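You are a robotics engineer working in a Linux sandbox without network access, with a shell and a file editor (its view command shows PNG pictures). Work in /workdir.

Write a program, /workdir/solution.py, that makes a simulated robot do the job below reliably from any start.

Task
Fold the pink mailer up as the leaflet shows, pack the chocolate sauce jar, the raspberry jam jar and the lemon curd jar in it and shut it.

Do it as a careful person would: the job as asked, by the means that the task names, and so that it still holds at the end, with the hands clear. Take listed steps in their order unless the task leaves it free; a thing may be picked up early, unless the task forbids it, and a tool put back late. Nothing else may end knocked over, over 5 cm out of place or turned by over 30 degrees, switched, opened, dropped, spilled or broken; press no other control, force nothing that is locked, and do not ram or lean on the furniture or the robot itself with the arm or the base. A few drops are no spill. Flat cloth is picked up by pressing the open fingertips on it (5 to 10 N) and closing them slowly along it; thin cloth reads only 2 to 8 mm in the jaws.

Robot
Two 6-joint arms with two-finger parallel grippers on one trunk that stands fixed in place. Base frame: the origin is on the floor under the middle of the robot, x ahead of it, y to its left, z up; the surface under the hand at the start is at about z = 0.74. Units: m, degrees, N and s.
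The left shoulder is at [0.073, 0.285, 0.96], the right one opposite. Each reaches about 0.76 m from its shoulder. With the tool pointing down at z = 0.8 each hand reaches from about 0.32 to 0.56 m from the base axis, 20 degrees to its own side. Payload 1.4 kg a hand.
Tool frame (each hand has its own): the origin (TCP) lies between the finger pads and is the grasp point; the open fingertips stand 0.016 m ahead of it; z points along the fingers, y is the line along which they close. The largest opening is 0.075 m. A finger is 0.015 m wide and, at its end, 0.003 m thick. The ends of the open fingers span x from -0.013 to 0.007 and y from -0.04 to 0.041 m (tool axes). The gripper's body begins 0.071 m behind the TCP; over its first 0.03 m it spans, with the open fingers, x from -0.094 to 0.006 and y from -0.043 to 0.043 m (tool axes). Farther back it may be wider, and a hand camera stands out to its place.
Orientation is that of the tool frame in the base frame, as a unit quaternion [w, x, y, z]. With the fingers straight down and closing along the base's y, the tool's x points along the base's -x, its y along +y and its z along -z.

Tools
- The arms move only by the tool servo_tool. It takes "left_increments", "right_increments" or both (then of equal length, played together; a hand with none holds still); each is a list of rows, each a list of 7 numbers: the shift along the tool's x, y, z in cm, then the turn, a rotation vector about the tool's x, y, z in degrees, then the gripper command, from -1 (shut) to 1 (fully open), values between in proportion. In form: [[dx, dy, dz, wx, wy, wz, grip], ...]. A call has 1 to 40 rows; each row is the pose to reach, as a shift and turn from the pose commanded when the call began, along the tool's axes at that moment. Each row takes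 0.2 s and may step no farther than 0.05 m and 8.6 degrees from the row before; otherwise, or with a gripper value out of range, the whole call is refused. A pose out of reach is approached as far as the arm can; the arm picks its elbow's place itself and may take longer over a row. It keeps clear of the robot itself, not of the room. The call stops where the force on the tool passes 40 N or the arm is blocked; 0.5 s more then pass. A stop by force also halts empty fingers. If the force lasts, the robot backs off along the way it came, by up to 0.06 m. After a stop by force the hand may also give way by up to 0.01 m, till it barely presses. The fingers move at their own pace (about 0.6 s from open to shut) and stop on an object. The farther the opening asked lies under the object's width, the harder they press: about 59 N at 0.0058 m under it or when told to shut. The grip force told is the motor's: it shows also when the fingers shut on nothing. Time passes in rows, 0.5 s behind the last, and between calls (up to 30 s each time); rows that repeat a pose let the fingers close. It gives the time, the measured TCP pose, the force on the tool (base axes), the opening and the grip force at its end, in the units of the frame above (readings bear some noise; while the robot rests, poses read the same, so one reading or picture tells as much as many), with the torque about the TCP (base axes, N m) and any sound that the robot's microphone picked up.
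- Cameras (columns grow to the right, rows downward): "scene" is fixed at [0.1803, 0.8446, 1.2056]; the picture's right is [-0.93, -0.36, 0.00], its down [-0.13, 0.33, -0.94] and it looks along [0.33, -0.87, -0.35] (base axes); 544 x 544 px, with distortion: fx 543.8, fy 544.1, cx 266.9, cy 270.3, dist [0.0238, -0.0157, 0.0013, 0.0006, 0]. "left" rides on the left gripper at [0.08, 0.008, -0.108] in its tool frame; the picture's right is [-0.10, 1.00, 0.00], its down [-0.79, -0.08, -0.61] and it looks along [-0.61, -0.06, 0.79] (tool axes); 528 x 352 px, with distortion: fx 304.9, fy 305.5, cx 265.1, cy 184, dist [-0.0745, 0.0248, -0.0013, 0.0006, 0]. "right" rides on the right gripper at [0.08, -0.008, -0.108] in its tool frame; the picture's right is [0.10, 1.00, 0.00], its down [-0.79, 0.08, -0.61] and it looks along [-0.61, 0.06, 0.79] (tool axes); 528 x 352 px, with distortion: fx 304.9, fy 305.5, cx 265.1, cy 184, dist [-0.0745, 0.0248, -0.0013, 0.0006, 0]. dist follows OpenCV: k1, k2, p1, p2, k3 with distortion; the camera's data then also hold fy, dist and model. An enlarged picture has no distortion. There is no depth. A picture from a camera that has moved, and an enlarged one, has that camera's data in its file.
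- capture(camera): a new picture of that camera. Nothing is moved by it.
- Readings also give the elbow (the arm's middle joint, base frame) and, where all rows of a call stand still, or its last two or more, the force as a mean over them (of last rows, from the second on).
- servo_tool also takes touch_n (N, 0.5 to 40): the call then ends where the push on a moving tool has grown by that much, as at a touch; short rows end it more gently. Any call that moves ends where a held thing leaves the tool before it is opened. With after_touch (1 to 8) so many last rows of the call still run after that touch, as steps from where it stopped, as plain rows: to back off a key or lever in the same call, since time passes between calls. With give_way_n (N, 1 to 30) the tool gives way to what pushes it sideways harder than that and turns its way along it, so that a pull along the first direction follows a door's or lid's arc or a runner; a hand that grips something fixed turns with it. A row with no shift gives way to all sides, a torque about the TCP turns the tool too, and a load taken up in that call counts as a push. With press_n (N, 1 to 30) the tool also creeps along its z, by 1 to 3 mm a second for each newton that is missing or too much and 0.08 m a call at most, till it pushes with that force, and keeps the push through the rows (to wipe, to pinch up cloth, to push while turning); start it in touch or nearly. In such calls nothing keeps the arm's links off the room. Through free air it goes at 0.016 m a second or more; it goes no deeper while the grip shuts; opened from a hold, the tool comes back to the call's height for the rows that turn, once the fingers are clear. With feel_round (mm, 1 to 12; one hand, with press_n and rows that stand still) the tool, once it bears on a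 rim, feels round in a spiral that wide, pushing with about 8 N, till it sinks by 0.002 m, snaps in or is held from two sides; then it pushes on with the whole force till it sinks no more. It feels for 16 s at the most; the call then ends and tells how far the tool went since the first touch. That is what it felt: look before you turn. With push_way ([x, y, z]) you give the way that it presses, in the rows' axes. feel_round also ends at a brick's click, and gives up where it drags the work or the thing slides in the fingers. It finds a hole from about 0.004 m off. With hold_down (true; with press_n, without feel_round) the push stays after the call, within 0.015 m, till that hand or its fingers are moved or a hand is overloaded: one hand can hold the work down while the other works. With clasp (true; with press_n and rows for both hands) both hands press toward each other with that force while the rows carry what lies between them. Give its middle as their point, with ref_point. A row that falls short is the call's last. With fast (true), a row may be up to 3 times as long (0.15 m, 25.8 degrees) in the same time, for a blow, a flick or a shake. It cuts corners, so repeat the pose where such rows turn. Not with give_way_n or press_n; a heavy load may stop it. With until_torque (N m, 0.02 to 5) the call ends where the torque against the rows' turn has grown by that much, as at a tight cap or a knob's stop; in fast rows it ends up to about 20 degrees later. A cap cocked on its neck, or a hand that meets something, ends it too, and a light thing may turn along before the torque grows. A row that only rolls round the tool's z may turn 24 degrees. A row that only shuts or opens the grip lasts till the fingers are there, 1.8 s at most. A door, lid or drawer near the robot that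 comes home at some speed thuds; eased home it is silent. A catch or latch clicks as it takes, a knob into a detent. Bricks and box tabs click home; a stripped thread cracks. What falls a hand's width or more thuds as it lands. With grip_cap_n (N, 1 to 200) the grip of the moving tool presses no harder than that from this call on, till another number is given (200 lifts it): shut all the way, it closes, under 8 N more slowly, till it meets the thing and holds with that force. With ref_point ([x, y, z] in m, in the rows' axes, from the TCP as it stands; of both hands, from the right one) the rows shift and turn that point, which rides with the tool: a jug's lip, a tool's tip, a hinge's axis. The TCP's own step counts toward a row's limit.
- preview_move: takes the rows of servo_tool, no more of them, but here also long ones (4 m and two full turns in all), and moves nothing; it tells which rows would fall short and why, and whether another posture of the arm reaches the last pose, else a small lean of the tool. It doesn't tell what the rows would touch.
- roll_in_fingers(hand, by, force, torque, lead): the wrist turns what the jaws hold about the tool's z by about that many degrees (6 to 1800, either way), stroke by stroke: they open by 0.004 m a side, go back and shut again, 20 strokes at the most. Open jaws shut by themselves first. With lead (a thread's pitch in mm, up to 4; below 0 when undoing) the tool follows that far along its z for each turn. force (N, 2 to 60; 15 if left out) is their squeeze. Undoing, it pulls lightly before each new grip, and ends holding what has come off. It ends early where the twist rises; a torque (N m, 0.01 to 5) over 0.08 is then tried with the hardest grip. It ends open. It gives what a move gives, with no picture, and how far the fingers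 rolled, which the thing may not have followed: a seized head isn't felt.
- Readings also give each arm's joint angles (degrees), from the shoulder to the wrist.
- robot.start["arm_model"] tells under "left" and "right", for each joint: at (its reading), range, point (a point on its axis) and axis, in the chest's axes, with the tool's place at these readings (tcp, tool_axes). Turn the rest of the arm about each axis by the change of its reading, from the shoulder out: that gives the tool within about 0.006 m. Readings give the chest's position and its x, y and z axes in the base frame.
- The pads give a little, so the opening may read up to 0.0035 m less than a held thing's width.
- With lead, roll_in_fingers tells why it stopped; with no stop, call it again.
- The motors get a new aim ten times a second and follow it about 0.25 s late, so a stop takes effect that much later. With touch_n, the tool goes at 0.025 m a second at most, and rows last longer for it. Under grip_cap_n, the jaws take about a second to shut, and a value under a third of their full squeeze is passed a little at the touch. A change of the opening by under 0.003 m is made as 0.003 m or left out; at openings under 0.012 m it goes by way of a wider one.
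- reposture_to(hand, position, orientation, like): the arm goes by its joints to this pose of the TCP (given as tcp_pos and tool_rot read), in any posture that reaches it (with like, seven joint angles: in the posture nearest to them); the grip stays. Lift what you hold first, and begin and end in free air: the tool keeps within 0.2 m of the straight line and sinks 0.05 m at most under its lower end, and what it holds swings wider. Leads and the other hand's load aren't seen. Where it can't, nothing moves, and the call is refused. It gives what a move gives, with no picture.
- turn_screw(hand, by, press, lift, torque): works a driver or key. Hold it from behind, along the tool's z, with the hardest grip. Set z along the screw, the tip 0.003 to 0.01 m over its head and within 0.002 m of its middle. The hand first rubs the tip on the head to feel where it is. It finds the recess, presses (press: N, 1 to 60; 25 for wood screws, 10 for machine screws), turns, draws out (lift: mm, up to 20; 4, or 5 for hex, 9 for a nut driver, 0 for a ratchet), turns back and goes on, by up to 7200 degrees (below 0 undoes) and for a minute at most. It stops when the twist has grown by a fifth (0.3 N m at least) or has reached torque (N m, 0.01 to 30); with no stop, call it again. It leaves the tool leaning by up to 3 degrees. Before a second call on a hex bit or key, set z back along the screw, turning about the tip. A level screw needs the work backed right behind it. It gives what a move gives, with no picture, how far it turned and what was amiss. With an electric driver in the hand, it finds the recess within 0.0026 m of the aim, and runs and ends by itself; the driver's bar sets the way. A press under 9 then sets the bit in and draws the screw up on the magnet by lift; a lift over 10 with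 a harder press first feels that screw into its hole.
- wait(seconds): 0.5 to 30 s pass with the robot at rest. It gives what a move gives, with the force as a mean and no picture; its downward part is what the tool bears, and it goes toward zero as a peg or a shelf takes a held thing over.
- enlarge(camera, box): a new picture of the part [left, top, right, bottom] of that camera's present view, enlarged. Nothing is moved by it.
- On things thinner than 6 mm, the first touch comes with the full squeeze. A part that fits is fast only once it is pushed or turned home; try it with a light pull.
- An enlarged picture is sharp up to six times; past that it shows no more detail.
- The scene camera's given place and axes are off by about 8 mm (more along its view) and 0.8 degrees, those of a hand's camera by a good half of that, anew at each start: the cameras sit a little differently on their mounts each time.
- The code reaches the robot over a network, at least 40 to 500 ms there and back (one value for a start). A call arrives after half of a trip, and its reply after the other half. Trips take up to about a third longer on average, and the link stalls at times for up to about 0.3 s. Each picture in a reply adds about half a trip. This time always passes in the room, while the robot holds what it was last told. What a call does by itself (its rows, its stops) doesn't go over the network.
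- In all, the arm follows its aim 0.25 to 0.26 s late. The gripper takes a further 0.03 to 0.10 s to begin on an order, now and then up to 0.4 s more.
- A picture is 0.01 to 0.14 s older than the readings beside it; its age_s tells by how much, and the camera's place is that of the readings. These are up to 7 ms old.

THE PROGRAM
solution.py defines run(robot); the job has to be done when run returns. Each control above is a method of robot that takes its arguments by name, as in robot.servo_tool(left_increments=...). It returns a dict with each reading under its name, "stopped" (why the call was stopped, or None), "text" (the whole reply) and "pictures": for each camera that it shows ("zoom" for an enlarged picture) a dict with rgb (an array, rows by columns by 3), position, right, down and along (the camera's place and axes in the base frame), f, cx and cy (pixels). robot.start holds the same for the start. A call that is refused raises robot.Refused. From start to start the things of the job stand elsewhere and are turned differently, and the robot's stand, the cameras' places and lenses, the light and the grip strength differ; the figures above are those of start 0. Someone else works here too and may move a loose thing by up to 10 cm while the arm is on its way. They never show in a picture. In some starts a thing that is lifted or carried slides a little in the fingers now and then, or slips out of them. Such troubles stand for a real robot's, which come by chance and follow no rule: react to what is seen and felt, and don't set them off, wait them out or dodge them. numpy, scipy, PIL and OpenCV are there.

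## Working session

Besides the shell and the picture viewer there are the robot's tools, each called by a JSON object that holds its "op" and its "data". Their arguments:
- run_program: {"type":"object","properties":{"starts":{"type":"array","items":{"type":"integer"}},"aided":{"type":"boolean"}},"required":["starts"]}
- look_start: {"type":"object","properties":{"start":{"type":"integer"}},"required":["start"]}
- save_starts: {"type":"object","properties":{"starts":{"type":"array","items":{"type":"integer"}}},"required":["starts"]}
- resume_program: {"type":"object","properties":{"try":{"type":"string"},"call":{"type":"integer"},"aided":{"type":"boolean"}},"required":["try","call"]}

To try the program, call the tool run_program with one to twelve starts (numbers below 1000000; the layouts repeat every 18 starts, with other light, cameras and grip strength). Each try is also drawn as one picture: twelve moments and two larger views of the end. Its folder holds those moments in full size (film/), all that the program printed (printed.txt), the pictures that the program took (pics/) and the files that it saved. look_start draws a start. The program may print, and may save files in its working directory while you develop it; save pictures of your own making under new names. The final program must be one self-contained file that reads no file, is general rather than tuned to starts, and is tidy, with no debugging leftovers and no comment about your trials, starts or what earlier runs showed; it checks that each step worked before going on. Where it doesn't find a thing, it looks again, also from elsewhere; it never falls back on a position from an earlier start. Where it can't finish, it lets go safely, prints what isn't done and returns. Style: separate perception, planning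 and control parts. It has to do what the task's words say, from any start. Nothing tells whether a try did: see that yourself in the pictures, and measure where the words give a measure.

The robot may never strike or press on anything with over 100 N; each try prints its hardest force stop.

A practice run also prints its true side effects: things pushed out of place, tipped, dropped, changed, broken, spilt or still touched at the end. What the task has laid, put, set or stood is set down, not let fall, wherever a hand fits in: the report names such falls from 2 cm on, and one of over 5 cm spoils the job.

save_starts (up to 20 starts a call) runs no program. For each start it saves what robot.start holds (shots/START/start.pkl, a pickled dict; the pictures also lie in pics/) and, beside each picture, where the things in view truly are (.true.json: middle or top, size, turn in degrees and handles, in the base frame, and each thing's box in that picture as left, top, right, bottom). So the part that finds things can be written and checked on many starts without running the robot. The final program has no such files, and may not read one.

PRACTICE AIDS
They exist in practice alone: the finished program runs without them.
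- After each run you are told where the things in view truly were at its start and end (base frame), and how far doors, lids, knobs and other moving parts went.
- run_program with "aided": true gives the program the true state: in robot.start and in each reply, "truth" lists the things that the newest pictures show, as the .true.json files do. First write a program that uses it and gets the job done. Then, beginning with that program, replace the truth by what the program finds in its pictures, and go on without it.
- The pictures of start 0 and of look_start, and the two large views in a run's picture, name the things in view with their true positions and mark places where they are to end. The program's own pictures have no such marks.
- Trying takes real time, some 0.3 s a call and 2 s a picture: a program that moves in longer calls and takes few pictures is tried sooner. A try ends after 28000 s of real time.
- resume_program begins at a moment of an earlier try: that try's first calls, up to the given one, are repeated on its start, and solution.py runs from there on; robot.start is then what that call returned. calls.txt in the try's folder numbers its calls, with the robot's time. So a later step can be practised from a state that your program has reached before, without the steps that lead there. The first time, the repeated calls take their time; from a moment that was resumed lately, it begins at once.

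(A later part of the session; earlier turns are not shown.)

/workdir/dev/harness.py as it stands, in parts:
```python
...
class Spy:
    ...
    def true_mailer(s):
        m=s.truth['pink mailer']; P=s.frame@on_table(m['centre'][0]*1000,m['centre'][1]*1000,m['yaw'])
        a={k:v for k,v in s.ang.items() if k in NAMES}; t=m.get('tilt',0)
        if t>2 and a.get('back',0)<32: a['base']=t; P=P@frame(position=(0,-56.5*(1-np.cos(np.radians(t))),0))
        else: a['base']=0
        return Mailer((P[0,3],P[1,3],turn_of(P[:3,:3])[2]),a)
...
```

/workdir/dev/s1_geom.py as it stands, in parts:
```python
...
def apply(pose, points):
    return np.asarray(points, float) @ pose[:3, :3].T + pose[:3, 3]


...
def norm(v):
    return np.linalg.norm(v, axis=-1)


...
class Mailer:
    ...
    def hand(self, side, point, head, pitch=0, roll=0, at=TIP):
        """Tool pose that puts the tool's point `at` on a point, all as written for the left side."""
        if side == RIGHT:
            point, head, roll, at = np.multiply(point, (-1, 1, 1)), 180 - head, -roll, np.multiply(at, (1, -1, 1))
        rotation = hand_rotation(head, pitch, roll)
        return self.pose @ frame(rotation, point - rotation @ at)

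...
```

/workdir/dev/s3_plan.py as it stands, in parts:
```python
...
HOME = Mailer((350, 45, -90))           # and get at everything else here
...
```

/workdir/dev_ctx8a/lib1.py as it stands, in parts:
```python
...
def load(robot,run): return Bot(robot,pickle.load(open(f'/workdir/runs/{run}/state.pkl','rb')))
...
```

View /workdir/runs/098_start396/film.png

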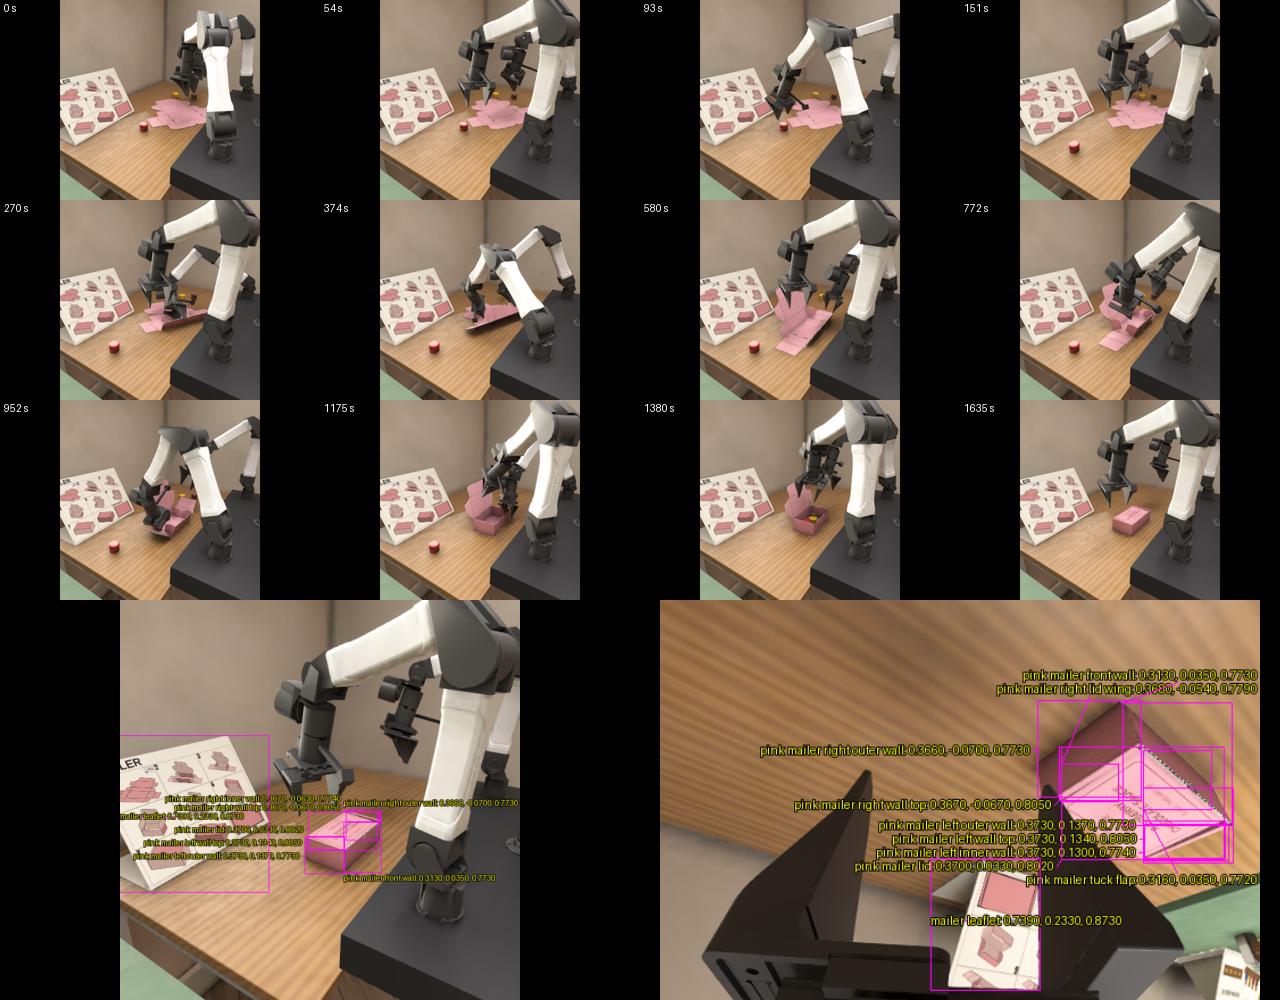

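{"op": "run_program", "data": {"starts": [401,403,404,405]}}

```text
start 401: the program ran to its end; ended at 1410 s after 937 calls; force stops 0; side effects: none; picture: runs/099_start401/film.png
truly, at the start (base frame, m): pink mailer middle [0.34, -0.016, 0.741], turned -63.0 degrees; chocolate sauce jar middle [0.579, -0.252, 0.759], turned 13.0 degrees; pink mailer inside top [0.343, -0.014, 0.743], turned -63.0 degrees; raspberry jam jar middle [0.323, 0.317, 0.759], turned -99.0 degrees; lemon curd jar middle [0.363, -0.368, 0.759], turned -80.0 degrees; pink mailer right inner wall middle [0.431, -0.198, 0.741], turned to 0.0 degrees (shut 90.0, open 0.0); pink mailer right wall top middle [0.416, -0.168, 0.741], turned to 0.0 degrees (shut 90.0, open 0.0); pink mailer right front ear middle [0.318, -0.167, 0.741], turned to -0.0 degrees (shut 90.0, open 0.0); pink mailer right outer wall middle [0.4, -0.136, 0.741], turned to -0.0 degrees (shut 90.0, open 0.0); pink mailer right back ear middle [0.473, -0.088, 0.741], turned to 0.0 degrees (shut 90.0, open 0.0); pink mailer left outer wall middle [0.279, 0.105, 0.741], turned to -0.0 degrees (shut 90.0, open 0.0); pink mailer left wall top middle [0.263, 0.136, 0.741], turned to 0.0 degrees (shut 90.0, open 0.0); pink mailer left front ear middle [0.206, 0.057, 0.741], turned to -0.0 degrees (shut 90.0, open 0.0); pink mailer left inner wall middle [0.248, 0.166, 0.741], turned to 0.0 degrees (shut 90.0, open 0.0); pink mailer front wall middle [0.261, -0.055, 0.741], turned to 0.0 degrees (shut 90.0, open 0.0); pink mailer left back ear middle [0.361, 0.135, 0.741], turned to 0.0 degrees (shut 90.0, open 0.0)
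truly, at the end (base frame, m): pink mailer left wall top middle [0.355, 0.148, 0.804], turned to 90.4 degrees (shut 90.0, open 0.0); pink mailer left outer wall middle [0.355, 0.152, 0.773], turned to 89.6 degrees (shut 90.0, open 0.0); pink mailer left lid wing middle [0.355, 0.138, 0.779], turned to 95.6 degrees (shut 90.0, open 0.0); pink mailer left inner wall middle [0.355, 0.145, 0.773], turned to 88.9 degrees (shut 90.0, open 0.0); pink mailer right wall top middle [0.348, -0.052, 0.804], turned to 93.2 degrees (shut 90.0, open 0.0); pink mailer lid middle [0.352, 0.048, 0.802], turned to 91.2 degrees (shut 90.0, open 0.0); pink mailer right outer wall middle [0.348, -0.055, 0.773], turned to 89.6 degrees (shut 90.0, open 0.0); pink mailer right inner wall middle [0.348, -0.048, 0.773], turned to 86.2 degrees (shut 90.0, open 0.0); pink mailer right lid wing middle [0.349, -0.042, 0.779], turned to 94.4 degrees (shut 90.0, open 0.0); pink mailer front wall middle [0.294, 0.05, 0.773], turned to 89.2 degrees (shut 90.0, open 0.0); pink mailer tuck flap middle [0.297, 0.05, 0.772], turned to 88.4 degrees (shut 90.0, open 0.0); pink mailer back wall middle [0.407, 0.046, 0.773], turned to 91.2 degrees (shut 90.0, open 0.0); mailer leaflet middle [0.716, 0.264, 0.873], turned -81.0 degrees
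truly, parts that move: pink mailer right inner wall turns from 90 (shut) to 0 (open) degrees: 0 at the start, -0.5 to 111.3 on the way, 86.2 at the end; pink mailer right wall top turns from 90 (shut) to 0 (open) degrees: 0 at the start, -0.3 to 94.5 on the way, 93.2 at the end; pink mailer right front ear turns from 90 (shut) to 0 (open) degrees: -0 at the start, -10.7 to 172 on the way, 89.5 at the end; pink mailer right outer wall turns from 90 (shut) to 0 (open) degrees: -0 at the start, -0 to 90.4 on the way, 89.6 at the end; pink mailer right back ear turns from 90 (shut) to 0 (open) degrees: 0 at the start, -20.4 to 172 on the way, 89.5 at the end; pink mailer left outer wall turns from 90 (shut) to 0 (open) degrees: -0 at the start, -0.1 to 90.4 on the way, 89.6 at the end; pink mailer left wall top turns from 90 (shut) to 0 (open) degrees: 0 at the start, -1.7 to 99.4 on the way, 90.4 at the end; pink mailer left front ear turns from 90 (shut) to 0 (open) degrees: -0 at the start, -10.7 to 170.9 on the way, 89.5 at the end
The mailer is folded, packed and shut.

start 403: the program ran to its end; ended at 1585 s after 886 calls; force stops 0; side effects: none; picture: runs/099_start403/film.png
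truly, at the start (base frame, m): pink mailer middle [0.354, -0.07, 0.741], turned -98.0 degrees; chocolate sauce jar middle [0.476, -0.276, 0.759], turned 74.0 degrees; pink mailer inside top [0.358, -0.07, 0.743], turned -98.0 degrees; raspberry jam jar middle [0.366, 0.314, 0.759], turned -156.0 degrees; lemon curd jar middle [0.587, -0.261, 0.759], turned -57.0 degrees; pink mailer right outer wall middle [0.335, -0.203, 0.741], turned to -0.0 degrees (shut 90.0, open 0.0); pink mailer right wall top middle [0.33, -0.238, 0.741], turned to 0.0 degrees (shut 90.0, open 0.0); pink mailer right back ear middle [0.423, -0.205, 0.741], turned to 0.0 degrees (shut 90.0, open 0.0); pink mailer right inner wall middle [0.326, -0.272, 0.741], turned to 0.0 degrees (shut 90.0, open 0.0); pink mailer right front ear middle [0.251, -0.181, 0.741], turned to -0.0 degrees (shut 90.0, open 0.0); pink mailer left front ear middle [0.286, 0.066, 0.741], turned to -0.0 degrees (shut 90.0, open 0.0); pink mailer back wall middle [0.442, -0.082, 0.741], turned to -0.0 degrees (shut 90.0, open 0.0); pink mailer front wall middle [0.268, -0.057, 0.741], turned to 0.0 degrees (shut 90.0, open 0.0); pink mailer left outer wall middle [0.373, 0.064, 0.741], turned to -0.0 degrees (shut 90.0, open 0.0); pink mailer right lid wing middle [0.511, -0.208, 0.741], turned to 0.0 degrees (shut 90.0, open 0.0); pink mailer left wall top middle [0.378, 0.099, 0.741], turned to 0.0 degrees (shut 90.0, open 0.0)
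truly, at the end (base frame, m): pink mailer left wall top middle [0.358, 0.145, 0.805], turned to 90.1 degrees (shut 90.0, open 0.0); pink mailer left outer wall middle [0.358, 0.148, 0.773], turned to 89.6 degrees (shut 90.0, open 0.0); pink mailer left lid wing middle [0.358, 0.133, 0.779], turned to 98.4 degrees (shut 90.0, open 0.0); pink mailer left inner wall middle [0.357, 0.141, 0.774], turned to 89.2 degrees (shut 90.0, open 0.0); pink mailer right wall top middle [0.346, -0.055, 0.805], turned to 89.1 degrees (shut 90.0, open 0.0); pink mailer lid middle [0.352, 0.045, 0.802], turned to 91.2 degrees (shut 90.0, open 0.0); pink mailer right outer wall middle [0.346, -0.059, 0.773], turned to 89.6 degrees (shut 90.0, open 0.0); pink mailer right inner wall middle [0.346, -0.052, 0.774], turned to 90.3 degrees (shut 90.0, open 0.0); pink mailer right lid wing middle [0.348, -0.044, 0.779], turned to 98.6 degrees (shut 90.0, open 0.0); pink mailer front wall middle [0.295, 0.048, 0.773], turned to 89.2 degrees (shut 90.0, open 0.0); pink mailer tuck flap middle [0.298, 0.048, 0.772], turned to 88.4 degrees (shut 90.0, open 0.0); pink mailer back wall middle [0.408, 0.042, 0.773], turned to 91.2 degrees (shut 90.0, open 0.0); mailer leaflet middle [0.666, 0.261, 0.873], turned -85.0 degrees
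truly, parts that move: pink mailer right outer wall turns from 90 (shut) to 0 (open) degrees: -0 at the start, -0 to 90.5 on the way, 89.6 at the end; pink mailer right wall top turns from 90 (shut) to 0 (open) degrees: 0 at the start, -1.1 to 98.9 on the way, 89.1 at the end; pink mailer right back ear turns from 90 (shut) to 0 (open) degrees: 0 at the start, -19.3 to 172 on the way, 89.5 at the end; pink mailer right inner wall turns from 90 (shut) to 0 (open) degrees: 0 at the start, -1 to 110.6 on the way, 90.3 at the end; pink mailer right front ear turns from 90 (shut) to 0 (open) degrees: -0 at the start, -8.8 to 170.9 on the way, 89.5 at the end; pink mailer left front ear turns from 90 (shut) to 0 (open) degrees: -0 at the start, -8.8 to 172 on the way, 89.5 at the end; pink mailer back wall turns from 90 (shut) to 0 (open) degrees: -0 at the start, -0.1 to 145.5 on the way, 91.2 at the end; pink mailer front wall turns from 90 (shut) to 0 (open) degrees: 0 at the start, 0 to 142.4 on the way, 89.2 at the end
The mailer is folded, packed and shut.

start 404: the program ran to its end; ended at 1362 s after 893 calls; force stops 0; side effects: none; picture: runs/099_start404/film.png
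truly, at the start (base frame, m): pink mailer middle [0.308, 0.031, 0.741], turned -91.0 degrees; chocolate sauce jar middle [0.445, -0.166, 0.759], turned 17.0 degrees; pink mailer inside top [0.312, 0.031, 0.743], turned -91.0 degrees; raspberry jam jar middle [0.532, 0.355, 0.759], turned -63.0 degrees; lemon curd jar middle [0.673, -0.127, 0.759], turned -131.0 degrees; pink mailer right outer wall middle [0.304, -0.104, 0.741], turned to -0.0 degrees (shut 90.0, open 0.0); pink mailer right wall top middle [0.303, -0.139, 0.741], turned to 0.0 degrees (shut 90.0, open 0.0); pink mailer right inner wall middle [0.302, -0.173, 0.741], turned to 0.0 degrees (shut 90.0, open 0.0); pink mailer right back ear middle [0.391, -0.096, 0.741], turned to 0.0 degrees (shut 90.0, open 0.0); pink mailer left outer wall middle [0.311, 0.166, 0.741], turned to -0.0 degrees (shut 90.0, open 0.0); pink mailer right front ear middle [0.218, -0.092, 0.741], turned to -0.0 degrees (shut 90.0, open 0.0); pink mailer left wall top middle [0.312, 0.201, 0.741], turned to 0.0 degrees (shut 90.0, open 0.0); pink mailer left front ear middle [0.224, 0.158, 0.741], turned to -0.0 degrees (shut 90.0, open 0.0); pink mailer left inner wall middle [0.313, 0.235, 0.741], turned to 0.0 degrees (shut 90.0, open 0.0); pink mailer left back ear middle [0.397, 0.154, 0.741], turned to 0.0 degrees (shut 90.0, open 0.0); pink mailer back wall middle [0.396, 0.029, 0.741], turned to -0.0 degrees (shut 90.0, open 0.0)
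truly, at the end (base frame, m): pink mailer left wall top middle [0.383, 0.148, 0.805], turned to 90.4 degrees (shut 90.0, open 0.0); pink mailer left outer wall middle [0.383, 0.151, 0.773], turned to 89.6 degrees (shut 90.0, open 0.0); pink mailer left lid wing middle [0.383, 0.136, 0.779], turned to 97.5 degrees (shut 90.0, open 0.0); pink mailer left inner wall middle [0.383, 0.144, 0.773], turned to 88.9 degrees (shut 90.0, open 0.0); pink mailer right wall top middle [0.372, -0.053, 0.805], turned to 89.9 degrees (shut 90.0, open 0.0); pink mailer lid middle [0.378, 0.047, 0.802], turned to 91.2 degrees (shut 90.0, open 0.0); pink mailer right outer wall middle [0.371, -0.056, 0.773], turned to 89.6 degrees (shut 90.0, open 0.0); pink mailer right inner wall middle [0.372, -0.049, 0.774], turned to 89.4 degrees (shut 90.0, open 0.0); pink mailer right lid wing middle [0.373, -0.041, 0.779], turned to 98.5 degrees (shut 90.0, open 0.0); pink mailer front wall middle [0.32, 0.051, 0.773], turned to 89.2 degrees (shut 90.0, open 0.0); pink mailer tuck flap middle [0.323, 0.051, 0.772], turned to 88.4 degrees (shut 90.0, open 0.0); pink mailer back wall middle [0.433, 0.044, 0.773], turned to 91.2 degrees (shut 90.0, open 0.0)
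truly, parts that move: pink mailer right outer wall turns from 90 (shut) to 0 (open) degrees: -0 at the start, -0.1 to 90.4 on the way, 89.6 at the end; pink mailer right wall top turns from 90 (shut) to 0 (open) degrees: 0 at the start, -0.8 to 98.5 on the way, 89.9 at the end; pink mailer right inner wall turns from 90 (shut) to 0 (open) degrees: 0 at the start, -0.7 to 109.9 on the way, 89.4 at the end; pink mailer right back ear turns from 90 (shut) to 0 (open) degrees: 0 at the start, -17.6 to 172 on the way, 89.5 at the end; pink mailer left outer wall turns from 90 (shut) to 0 (open) degrees: -0 at the start, -1.6 to 90.4 on the way, 89.6 at the end; pink mailer right front ear turns from 90 (shut) to 0 (open) degrees: -0 at the start, -9.6 to 171.2 on the way, 89.5 at the end; pink mailer left wall top turns from 90 (shut) to 0 (open) degrees: 0 at the start, -1.5 to 99 on the way, 90.4 at the end; pink mailer left front ear turns from 90 (shut) to 0 (open) degrees: -0 at the start, -9.6 to 171.9 on the way, 89.5 at the end
The mailer is folded, packed and shut.

start 405: the program ran to its end; ended at 1338 s after 913 calls; force stops 1, the hardest at 40 N; side effects: none; picture: runs/099_start405/film.png
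truly, at the start (base frame, m): pink mailer middle [0.32, 0.003, 0.741], turned -96.0 degrees; chocolate sauce jar middle [0.465, -0.246, 0.759], turned 82.0 degrees; pink mailer inside top [0.324, 0.003, 0.743], turned -96.0 degrees; raspberry jam jar middle [0.472, 0.331, 0.759], turned -133.0 degrees; lemon curd jar middle [0.571, -0.195, 0.759], turned -107.0 degrees; pink mailer left outer wall middle [0.333, 0.137, 0.741], turned to -0.0 degrees (shut 90.0, open 0.0); pink mailer left wall top middle [0.337, 0.172, 0.741], turned to 0.0 degrees (shut 90.0, open 0.0); pink mailer left front ear middle [0.246, 0.136, 0.741], turned to -0.0 degrees (shut 90.0, open 0.0); pink mailer left back ear middle [0.419, 0.119, 0.741], turned to 0.0 degrees (shut 90.0, open 0.0); pink mailer left inner wall middle [0.341, 0.206, 0.741], turned to 0.0 degrees (shut 90.0, open 0.0); pink mailer front wall middle [0.232, 0.012, 0.741], turned to 0.0 degrees (shut 90.0, open 0.0); pink mailer back wall middle [0.407, -0.006, 0.741], turned to -0.0 degrees (shut 90.0, open 0.0); pink mailer left lid wing middle [0.505, 0.1, 0.741], turned to 0.0 degrees (shut 90.0, open 0.0); pink mailer lid middle [0.493, -0.015, 0.741], turned to -0.0 degrees (shut 90.0, open 0.0); pink mailer right outer wall middle [0.306, -0.131, 0.741], turned to -0.0 degrees (shut 90.0, open 0.0); pink mailer right front ear middle [0.221, -0.112, 0.741], turned to -0.0 degrees (shut 90.0, open 0.0)
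truly, at the end (base frame, m): pink mailer left wall top middle [0.364, 0.144, 0.805], turned to 90.3 degrees (shut 90.0, open 0.0); pink mailer left outer wall middle [0.364, 0.147, 0.773], turned to 89.6 degrees (shut 90.0, open 0.0); pink mailer left lid wing middle [0.364, 0.134, 0.779], turned to 93.7 degrees (shut 90.0, open 0.0); pink mailer left inner wall middle [0.364, 0.14, 0.773], turned to 89.1 degrees (shut 90.0, open 0.0); pink mailer right wall top middle [0.361, -0.056, 0.805], turned to 89.4 degrees (shut 90.0, open 0.0); pink mailer lid middle [0.363, 0.044, 0.802], turned to 91.2 degrees (shut 90.0, open 0.0); pink mailer right outer wall middle [0.361, -0.06, 0.773], turned to 89.6 degrees (shut 90.0, open 0.0); pink mailer right inner wall middle [0.361, -0.052, 0.774], turned to 89.9 degrees (shut 90.0, open 0.0); pink mailer right lid wing middle [0.362, -0.045, 0.779], turned to 98.3 degrees (shut 90.0, open 0.0); pink mailer front wall middle [0.306, 0.045, 0.773], turned to 89.2 degrees (shut 90.0, open 0.0); pink mailer tuck flap middle [0.309, 0.045, 0.772], turned to 88.4 degrees (shut 90.0, open 0.0); pink mailer back wall middle [0.418, 0.043, 0.773], turned to 91.2 degrees (shut 90.0, open 0.0); mailer leaflet middle [0.722, 0.382, 0.873], turned -87.0 degrees
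truly, parts that move: pink mailer left outer wall turns from 90 (shut) to 0 (open) degrees: -0 at the start, -1.7 to 90.4 on the way, 89.6 at the end; pink mailer left wall top turns from 90 (shut) to 0 (open) degrees: 0 at the start, -2.1 to 99.1 on the way, 90.3 at the end; pink mailer left front ear turns from 90 (shut) to 0 (open) degrees: -0 at the start, -9.5 to 171.8 on the way, 89.5 at the end; pink mailer left back ear turns from 90 (shut) to 0 (open) degrees: 0 at the start, -19.2 to 172 on the way, 89.5 at the end; pink mailer left inner wall turns from 90 (shut) to 0 (open) degrees: 0 at the start, -1.5 to 106.8 on the way, 89.1 at the end; pink mailer front wall turns from 90 (shut) to 0 (open) degrees: 0 at the start, 0 to 142.6 on the way, 89.2 at the end; pink mailer back wall turns from 90 (shut) to 0 (open) degrees: -0 at the start, -0.2 to 145.4 on the way, 91.2 at the end; pink mailer left lid wing turns from 90 (shut) to 0 (open) degrees: 0 at the start, 0 to 172 on the way, 93.7 at the end
lifting the front wall: stopped in row 8 (right hand): the force on the tool passed its limit at 40 N (the readings are from after the stop); the commanded pose is now the measured one
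The mailer is folded, packed and shut.
```

```bash
cd /workdir; cmp solution.py built_v1.py && echo same; for s in 401 403 404 405; do ls -l --time-style=full-iso runs/099_start$s/film.png runs/099_start$s/calls.txt; done; ls -l --time-style=full-iso runs/098_start*/film.png; ls runs/099_start401; ls runs/099_start401/pics | tail -12; uptime; nproc
```

```text
same
-rw-r--r-- 1 agent agent   21168 1970-01-01 00:00:00.000000000 +0000 runs/099_start401/calls.txt
-rw-r--r-- 1 agent agent 1209202 1970-01-01 00:00:00.000000000 +0000 runs/099_start401/film.png
-rw-r--r-- 1 agent agent   20049 1970-01-01 00:00:00.000000000 +0000 runs/099_start403/calls.txt
-rw-r--r-- 1 agent agent 1188659 1970-01-01 00:00:00.000000000 +0000 runs/099_start403/film.png
-rw-r--r-- 1 agent agent   20107 1970-01-01 00:00:00.000000000 +0000 runs/099_start404/calls.txt
-rw-r--r-- 1 agent agent 1096690 1970-01-01 00:00:00.000000000 +0000 runs/099_start404/film.png
-rw-r--r-- 1 agent agent   20549 1970-01-01 00:00:00.000000000 +0000 runs/099_start405/calls.txt
-rw-r--r-- 1 agent agent 1133860 1970-01-01 00:00:00.000000000 +0000 runs/099_start405/film.png
-rw-r--r-- 1 agent agent 1203820 1970-01-01 00:00:00.000000000 +0000 runs/098_start396/film.png
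-rw-r--r-- 1 agent agent 1081620 1970-01-01 00:00:00.000000000 +0000 runs/098_start398/film.png
-rw-r--r-- 1 agent agent 1109965 1970-01-01 00:00:00.000000000 +0000 runs/098_start399/film.png
-rw-r--r-- 1 agent agent 1125394 1970-01-01 00:00:00.000000000 +0000 runs/098_start400/film.png
calls.txt
film
film.png
pics
printed.txt
solution.py
951_right.json
951_right.png
954_left.json
954_left.png
992_left.json
992_left.png
993_right.json
993_right.png
996_left.json
996_left.png
997_right.json
997_right.png
 04:04:04 up 21:53,  0 users,  load average: 0.07, 0.02, 0.00
2
```

```bash
cd /workdir; grep -n "INSIDE_VIEW =" dev/*.py; cat > dev/sheet.py <<'E'
"""Development only: for each run, the last look into the packed box and the end."""
import sys, glob, json, numpy as np, cv2
tiles=[]
for d in sys.argv[2:]:
    best=None
    for f in sorted(glob.glob(d+'/pics/*_*.json'),key=lambda f:int(f.split('/')[-1].split('_')[0])):
        if 'true' in f or 'scene' in f: continue
        j=json.load(open(f)); j=j.get('camera',j) if isinstance(j.get('camera'),dict) else j
        p,a=np.array(j['position']),np.array(j['along'])
        if a[2]<-.9 and abs(p[0]-.36)<.11 and abs(p[1]-.04)<.09:
            im=cv2.imread(f[:-5]+'.png'); h=cv2.cvtColor(im,cv2.COLOR_BGR2HSV)[60:260,130:400]
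            y=((h[...,0]>19)&(h[...,0]<35)&(h[...,1]>150)).sum()
            if y>150: best=(im,f)
    a=best[0] if best else np.zeros((352,528,3),np.uint8)
    e=cv2.imread(sorted(glob.glob(d+'/film/*.png'))[-1]); s=e.shape[0]
    e=cv2.resize(e[int(.42*s):int(.8*s),int(.38*s):int(.76*s)],(240,240)); a=cv2.resize(a,(360,240))
    t=np.hstack([a,e]); cv2.putText(t,d[-3:]+' '+(best[1].split('/')[-1] if best else ''),(4,16),0,.55,(0,255,255),2); tiles.append(t)
if len(tiles)%2: tiles.append(tiles[0]*0)
cv2.imwrite(sys.argv[1],np.vstack([np.hstack(tiles[i:i+2]) for i in range(0,len(tiles),2)]))
E
python3 dev/sheet.py /tmp/sheet1.png runs/098_start* runs/099_start*
```

```text
dev/s3_plan.py:18:INSIDE_VIEW = ((-115, -25, 190), 10, 12, 8)
```

View /tmp/sheet1.png

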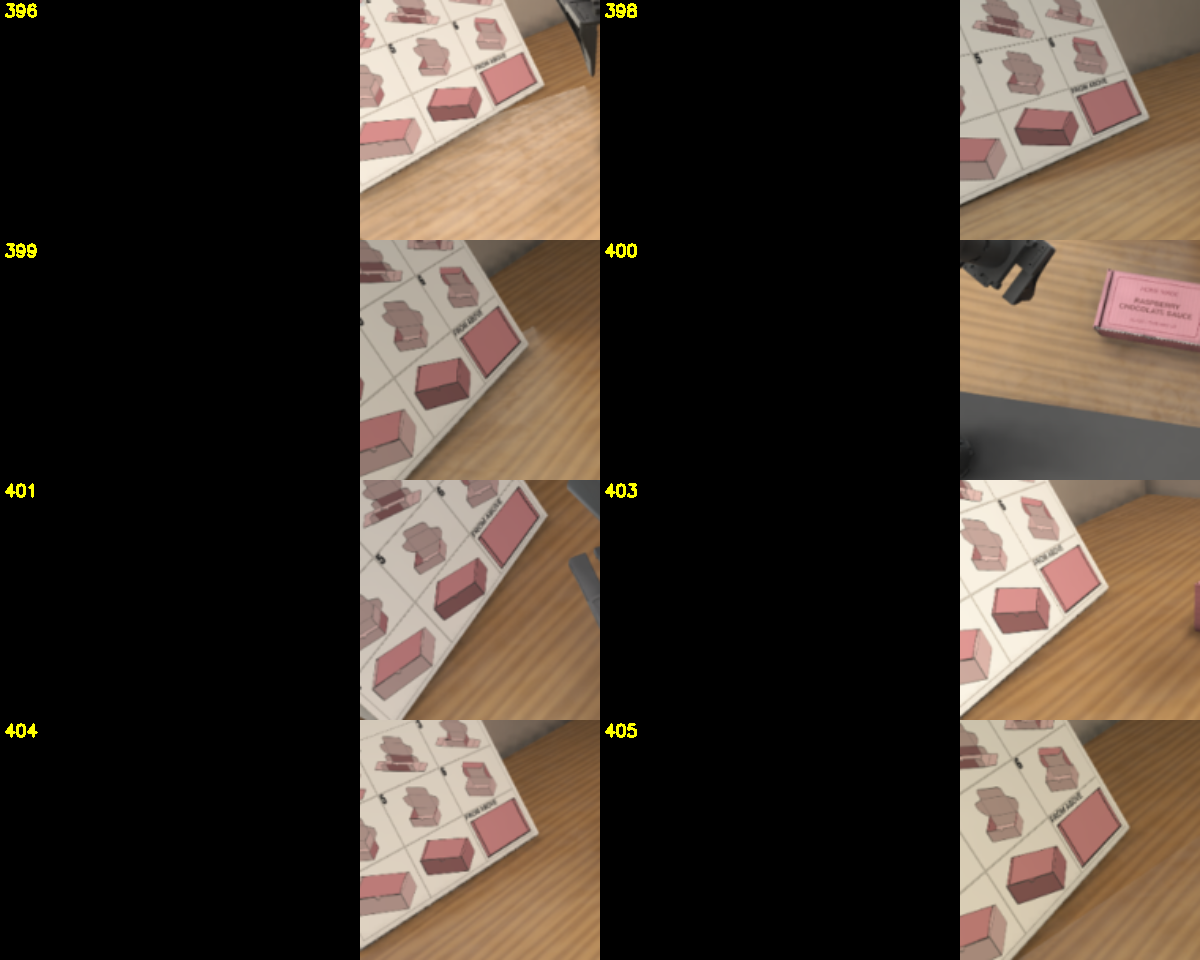

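```bash
cd /workdir; cat runs/099_start401/pics/997_right.json | head -c 600; echo; cat > dev/sheet.py <<'E'
"""Development only: for each run, the last look into the packed box and the last picture taken."""
import sys, glob, json, numpy as np, cv2
sys.path.insert(0,'/workdir'); import built_v1 as S
pose=S.HOME.hand(S.LEFT,*S.INSIDE_VIEW)
tiles=[]
for d in sys.argv[2:]:
    best=None; files=sorted(glob.glob(d+'/pics/*_left.json'),key=lambda f:int(f.split('/')[-1].split('_')[0]))
    want=S.apply(pose,np.array([80,8,-108.])); way=pose[:3,:3]@np.array([-.61,-.06,.79])
    for f in files:
        j=json.load(open(f)); j=j['camera'] if isinstance(j.get('camera'),dict) else j
        p,a=np.array(j['position'])*1000,np.array(j['along'])
        if np.linalg.norm(p-want)<60 and a@way>.985: best=f
    a=cv2.imread(best[:-5]+'.png') if best else np.zeros((352,528,3),np.uint8)
    e=cv2.imread(files[-1][:-5]+'.png')
    t=np.hstack([cv2.resize(x,(360,240)) for x in (a,e)]); cv2.putText(t,d[-3:]+' '+(best.split('/')[-1] if best else ''),(4,16),0,.55,(0,255,255),2); tiles.append(t)
if len(tiles)%2: tiles.append(tiles[0]*0)
cv2.imwrite(sys.argv[1],np.vstack([np.hstack(tiles[i:i+2]) for i in range(0,len(tiles),2)]))
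E
python3 dev/sheet.py /tmp/sheet2.png runs/098_start* runs/099_start*
```

```text
{"position": [0.3339, -0.2631, 0.9529], "right": [-0.9471, 0.178, -0.2671], "down": [-0.2233, 0.2324, 0.9466], "along": [0.2305, 0.9562, -0.1804], "f": 304.9, "cx": 265.1, "cy": 184.0, "fy": 305.5, "dist": [-0.0745, 0.0248, -0.0013, 0.0006, 0], "model": "radial", "age_s": 0.039}
```

View /tmp/sheet2.png

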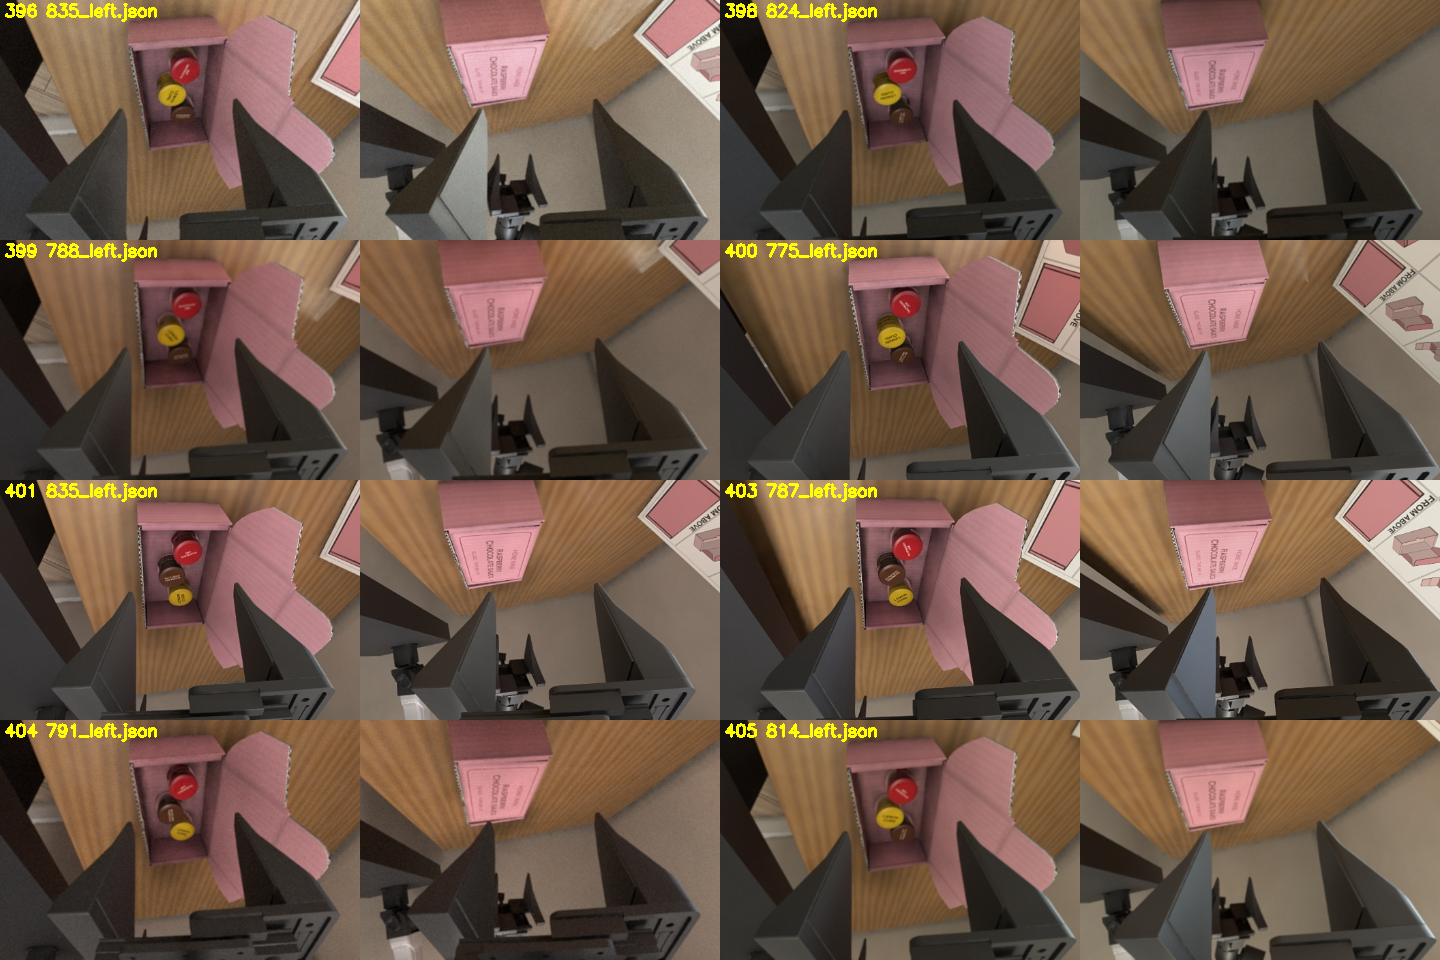

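{"op": "run_program", "data": {"starts": [407,409]}}

```text
start 407: the program ran to its end; ended at 1511 s after 932 calls; force stops 0; side effects: none; picture: runs/100_start407/film.png
truly, at the start (base frame, m): pink mailer middle [0.348, 0.031, 0.741], turned -81.0 degrees; chocolate sauce jar middle [0.43, -0.247, 0.759], turned -38.0 degrees; pink mailer inside top [0.352, 0.032, 0.743], turned -81.0 degrees; raspberry jam jar middle [0.458, 0.316, 0.759], turned -17.0 degrees; lemon curd jar middle [0.513, -0.184, 0.759], turned 174.0 degrees; pink mailer left outer wall middle [0.327, 0.165, 0.741], turned to -0.0 degrees (shut 90.0, open 0.0); pink mailer left front ear middle [0.243, 0.141, 0.741], turned to -0.0 degrees (shut 90.0, open 0.0); pink mailer left wall top middle [0.322, 0.199, 0.741], turned to 0.0 degrees (shut 90.0, open 0.0); pink mailer left inner wall middle [0.316, 0.233, 0.741], turned to 0.0 degrees (shut 90.0, open 0.0); pink mailer front wall middle [0.262, 0.018, 0.741], turned to 0.0 degrees (shut 90.0, open 0.0); pink mailer left back ear middle [0.414, 0.169, 0.741], turned to 0.0 degrees (shut 90.0, open 0.0); pink mailer back wall middle [0.436, 0.045, 0.741], turned to -0.0 degrees (shut 90.0, open 0.0); pink mailer left lid wing middle [0.503, 0.173, 0.741], turned to 0.0 degrees (shut 90.0, open 0.0); pink mailer lid middle [0.521, 0.059, 0.741], turned to -0.0 degrees (shut 90.0, open 0.0); pink mailer right front ear middle [0.283, -0.106, 0.741], turned to -0.0 degrees (shut 90.0, open 0.0); pink mailer right outer wall middle [0.37, -0.102, 0.741], turned to -0.0 degrees (shut 90.0, open 0.0)
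truly, at the end (base frame, m): pink mailer left wall top middle [0.372, 0.141, 0.804], turned to 90.6 degrees (shut 90.0, open 0.0); pink mailer left outer wall middle [0.373, 0.144, 0.773], turned to 89.6 degrees (shut 90.0, open 0.0); pink mailer left lid wing middle [0.372, 0.13, 0.779], turned to 96.9 degrees (shut 90.0, open 0.0); pink mailer left inner wall middle [0.372, 0.137, 0.773], turned to 88.7 degrees (shut 90.0, open 0.0); pink mailer right wall top middle [0.356, -0.059, 0.805], turned to 89.1 degrees (shut 90.0, open 0.0); pink mailer lid middle [0.364, 0.041, 0.802], turned to 91.2 degrees (shut 90.0, open 0.0); pink mailer right outer wall middle [0.355, -0.062, 0.773], turned to 89.6 degrees (shut 90.0, open 0.0); pink mailer right inner wall middle [0.356, -0.055, 0.774], turned to 90.3 degrees (shut 90.0, open 0.0); pink mailer front wall middle [0.307, 0.046, 0.773], turned to 89.2 degrees (shut 90.0, open 0.0); pink mailer right lid wing middle [0.357, -0.048, 0.779], turned to 97.3 degrees (shut 90.0, open 0.0); pink mailer tuck flap middle [0.31, 0.046, 0.772], turned to 88.4 degrees (shut 90.0, open 0.0); pink mailer back wall middle [0.42, 0.036, 0.773], turned to 91.2 degrees (shut 90.0, open 0.0); mailer leaflet middle [0.75, 0.279, 0.873], turned -91.0 degrees
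truly, parts that move: pink mailer left outer wall turns from 90 (shut) to 0 (open) degrees: -0 at the start, -0.2 to 90.5 on the way, 89.6 at the end; pink mailer left front ear turns from 90 (shut) to 0 (open) degrees: -0 at the start, -9.9 to 171.2 on the way, 89.5 at the end; pink mailer left wall top turns from 90 (shut) to 0 (open) degrees: 0 at the start, -1.9 to 98.8 on the way, 90.6 at the end; pink mailer left inner wall turns from 90 (shut) to 0 (open) degrees: 0 at the start, -1.5 to 109.7 on the way, 88.7 at the end; pink mailer front wall turns from 90 (shut) to 0 (open) degrees: 0 at the start, 0 to 142.8 on the way, 89.2 at the end; pink mailer left back ear turns from 90 (shut) to 0 (open) degrees: 0 at the start, -19 to 172 on the way, 89.5 at the end; pink mailer back wall turns from 90 (shut) to 0 (open) degrees: -0 at the start, -0.1 to 145.4 on the way, 91.2 at the end; pink mailer left lid wing turns from 90 (shut) to 0 (open) degrees: 0 at the start, 0 to 172 on the way, 96.9 at the end
The mailer is folded, packed and shut.

start 409: the program ran to its end; ended at 1375 s after 924 calls; force stops 0; side effects: none; picture: runs/100_start409/film.png
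truly, at the start (base frame, m): pink mailer middle [0.464, -0.063, 0.741], turned -101.0 degrees; chocolate sauce jar middle [0.37, -0.36, 0.759], turned 166.0 degrees; pink mailer inside top [0.468, -0.064, 0.743], turned -101.0 degrees; raspberry jam jar middle [0.45, 0.22, 0.759], turned 158.0 degrees; lemon curd jar middle [0.547, -0.295, 0.759], turned 166.0 degrees; pink mailer right inner wall middle [0.426, -0.263, 0.741], turned to 0.0 degrees (shut 90.0, open 0.0); pink mailer right front ear middle [0.356, -0.17, 0.741], turned to -0.0 degrees (shut 90.0, open 0.0); pink mailer right wall top middle [0.433, -0.23, 0.741], turned to 0.0 degrees (shut 90.0, open 0.0); pink mailer right outer wall middle [0.439, -0.196, 0.741], turned to -0.0 degrees (shut 90.0, open 0.0); pink mailer left front ear middle [0.401, 0.076, 0.741], turned to -0.0 degrees (shut 90.0, open 0.0); pink mailer front wall middle [0.377, -0.047, 0.741], turned to 0.0 degrees (shut 90.0, open 0.0); pink mailer right back ear middle [0.526, -0.201, 0.741], turned to 0.0 degrees (shut 90.0, open 0.0); pink mailer left outer wall middle [0.488, 0.07, 0.741], turned to -0.0 degrees (shut 90.0, open 0.0); pink mailer left wall top middle [0.495, 0.104, 0.741], turned to 0.0 degrees (shut 90.0, open 0.0); pink mailer left inner wall middle [0.501, 0.138, 0.741], turned to 0.0 degrees (shut 90.0, open 0.0); pink mailer right lid wing middle [0.614, -0.208, 0.741], turned to 0.0 degrees (shut 90.0, open 0.0)
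truly, at the end (base frame, m): pink mailer left wall top middle [0.361, 0.152, 0.805], turned to 89.9 degrees (shut 90.0, open 0.0); pink mailer left outer wall middle [0.361, 0.156, 0.773], turned to 89.6 degrees (shut 90.0, open 0.0); pink mailer left lid wing middle [0.362, 0.142, 0.779], turned to 95.0 degrees (shut 90.0, open 0.0); pink mailer left inner wall middle [0.361, 0.149, 0.774], turned to 89.5 degrees (shut 90.0, open 0.0); pink mailer right wall top middle [0.359, -0.048, 0.805], turned to 85.2 degrees (shut 90.0, open 0.0); pink mailer lid middle [0.36, 0.052, 0.802], turned to 91.2 degrees (shut 90.0, open 0.0); pink mailer right outer wall middle [0.359, -0.051, 0.773], turned to 89.6 degrees (shut 90.0, open 0.0); pink mailer right inner wall middle [0.359, -0.044, 0.774], turned to 94.1 degrees (shut 90.0, open 0.0); pink mailer right lid wing middle [0.36, -0.038, 0.779], turned to 95.0 degrees (shut 90.0, open 0.0); pink mailer front wall middle [0.303, 0.053, 0.773], turned to 89.2 degrees (shut 90.0, open 0.0); pink mailer tuck flap middle [0.306, 0.053, 0.772], turned to 88.4 degrees (shut 90.0, open 0.0); pink mailer back wall middle [0.416, 0.051, 0.773], turned to 91.2 degrees (shut 90.0, open 0.0); mailer leaflet middle [0.744, 0.285, 0.873], turned -86.0 degrees
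truly, parts that move: pink mailer right inner wall turns from 90 (shut) to 0 (open) degrees: 0 at the start, -0.7 to 111.1 on the way, 94.1 at the end; pink mailer right front ear turns from 90 (shut) to 0 (open) degrees: -0 at the start, -12.1 to 172 on the way, 89.5 at the end; pink mailer right wall top turns from 90 (shut) to 0 (open) degrees: 0 at the start, -0.9 to 87.1 on the way, 85.2 at the end; pink mailer right outer wall turns from 90 (shut) to 0 (open) degrees: -0 at the start, -0 to 90.5 on the way, 89.6 at the end; pink mailer left front ear turns from 90 (shut) to 0 (open) degrees: -0 at the start, -12.1 to 171.5 on the way, 89.5 at the end; pink mailer front wall turns from 90 (shut) to 0 (open) degrees: 0 at the start, 0 to 143.6 on the way, 89.2 at the end; pink mailer right back ear turns from 90 (shut) to 0 (open) degrees: 0 at the start, -17.1 to 172 on the way, 89.5 at the end; pink mailer left outer wall turns from 90 (shut) to 0 (open) degrees: -0 at the start, -2.2 to 90.4 on the way, 89.6 at the end
The mailer is folded, packed and shut.
```

```bash
cd /workdir; cmp solution.py built_v1.py && cmp solution.py runs/100_start409/solution.py && echo same; python3 dev/sheet.py /tmp/sheet3.png runs/100_start*; grep -nE "^(import|from) " solution.py; grep -nE "#" solution.py | cut -c1-150 | head -60; grep -niE "\b(trial|debug|truth|pickle|imwrite|imread|start [0-9]|run [0-9])" solution.py; tail -22 solution.py
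```

```text
same
7:import copy
8:import re
10:import cv2
11:import numpy as np
12:from scipy.optimize import least_squares
13:from scipy.spatial import cKDTree
14:from scipy.spatial.transform import Rotation
16:# ----------------------------------------------------------------------------------------------
17:# Geometry
18:# ----------------------------------------------------------------------------------------------
90:# ----------------------------------------------------------------------------------------------
91:# Model of the arms
92:# ----------------------------------------------------------------------------------------------
96:STIFFNESS = np.radians([80, 80, 80, 10, 10, 10.])       # N m per degree of the servos
97:FLEX = np.array([.04, .04, .04, .9, .9, .9])             # degrees per N m that the motors do not see
194:# ----------------------------------------------------------------------------------------------
195:# Model of the mailer and the jars
196:# ----------------------------------------------------------------------------------------------
391:# ----------------------------------------------------------------------------------------------
392:# Perception
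393:# ----------------------------------------------------------------------------------------------
646:    return angles['front'] - 1.5, angles['back'] + .6       # the card's thickness shifts the edges that are seen
768:# ----------------------------------------------------------------------------------------------
769:# Planning: where the work is done, and ways through free air
770:# ----------------------------------------------------------------------------------------------
771:SLANTED = Mailer((355, -30, -120))      # the right hand gets at the flat front wall here,
772:CREASING = Mailer((320, -20, -110))     # under the far end of the lid here,
773:LOCKING = Mailer((358, 45, -90))        # both hands can lean on the side walls here,
774:HOME = Mailer((350, 45, -90))           # and get at everything else here
776:STAND = (155, 855)                      # the robot keeps its hands out of the space behind this x and below this z
777:RIGHT_END = -400                        # beyond this y there may be a wall
842:# ----------------------------------------------------------------------------------------------
843:# Planning: strokes on the card
844:# ----------------------------------------------------------------------------------------------
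845:HEEL = np.array([4, 0, 16.])            # the corner of the fingertips that touches first when the hand is pitched
846:FINGER_SIDE = np.array([-19, 0, 0.])    # on the fingers' slanted sides
847:LID_PITCH = 30                          # hands that work at the lid together lean apart by this much
849:# Ways to hold the card down: (point, head, pitch, roll), opening, force.
853:# Ways to press on the card and drag it: (x, y, head, pitch); the fingers creep on it by a share of the way.
859:# Pushes that fold one crease: force (below 0 on the inner face), and angle -> (x, y on the panel, head, pitch, roll).
872:# The back wall's angle -> (flex of the lid, x, y on the card, head, pitch, roll).
877:# The sum of a side flap's three angles -> (these angles, x on the card, opening, pitch, roll).
988:# ----------------------------------------------------------------------------------------------
989:# Planning: jars
990:# ----------------------------------------------------------------------------------------------
992:OVER_WALL = 100.                        # lifted by this much, a jar clears the walls even if it has slid down in the fingers
994:UPRIGHT, ASLANT = (25, 30, 36), (-20, 25, 30, 36, 45)   # pitches of a hand that fit in the box, and all that are used
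1061:# ----------------------------------------------------------------------------------------------
1062:# Control
1063:# ----------------------------------------------------------------------------------------------
1291:# ----------------------------------------------------------------------------------------------
1292:# The job
1293:# ----------------------------------------------------------------------------------------------
1304:        self.jars, self.packed = {}, {}         # name -> place on the table; name -> place in the mailer's frame
1305:        self.carried = None                     # name of the jar in hand, and the pose it was taken at
1306:        self.barred = []                        # poses at a jar that the hand did not get to
1307:        self.doubts = set()                     # creases that were worked on since the last survey
1308:        self.heard = {}                         # side -> count of clicks before its inner wall was last turned in
1312:    # ---- Moving about ----
1351:    # ---- Looking ----
1455:    # ---- Taking hold of the card ----
1510:    # ---- Moving the mailer ----
1549:    # ---- Front and back walls ----
1627:    # ---- Ears and side walls ----
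1735:    # ---- Jars ----
1804:    # ---- Lid ----
1856:    # ---- Sequence ----

    def close(self):
        for side in BOTH:
            self.ensure('folding the ' + part(side, 'wing'), lambda: self.angle('wing', side) > 84, lambda: self.fold_wing(side))
        self.ensure('folding the tuck', lambda: self.angle('tuck') > 42, self.fold_tuck)
        self.ensure('shutting the lid', lambda: self.angle('lid') > 85, self.shut)


def run(robot):
    job = Job(robot)
    stages = {'finding the things': job.prepare, 'the front and back walls': job.fold_walls, 'the ears': job.turn_in_ears,
              'the side walls': job.fold_sides, 'packing the jars': job.pack, 'shutting the lid': job.close}
    try:
        for name in list(stages):
            stages[name]()
            del stages[name]
    except Exception as reason:
        print(f'Gave up: {reason}. Not done: {", ".join(stages)}.')
        job.release()
    else:
        print('The mailer is folded, packed and shut.')
    job.attempt('drawing the hands back', lambda: job.rest(*BOTH))
```

View /tmp/sheet3.png

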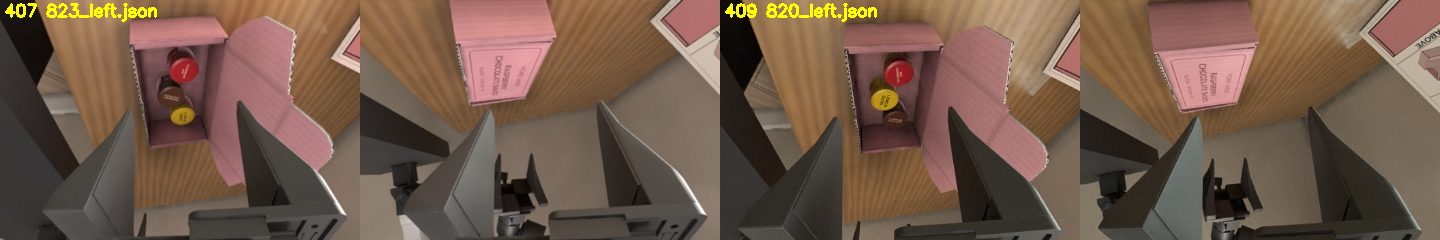

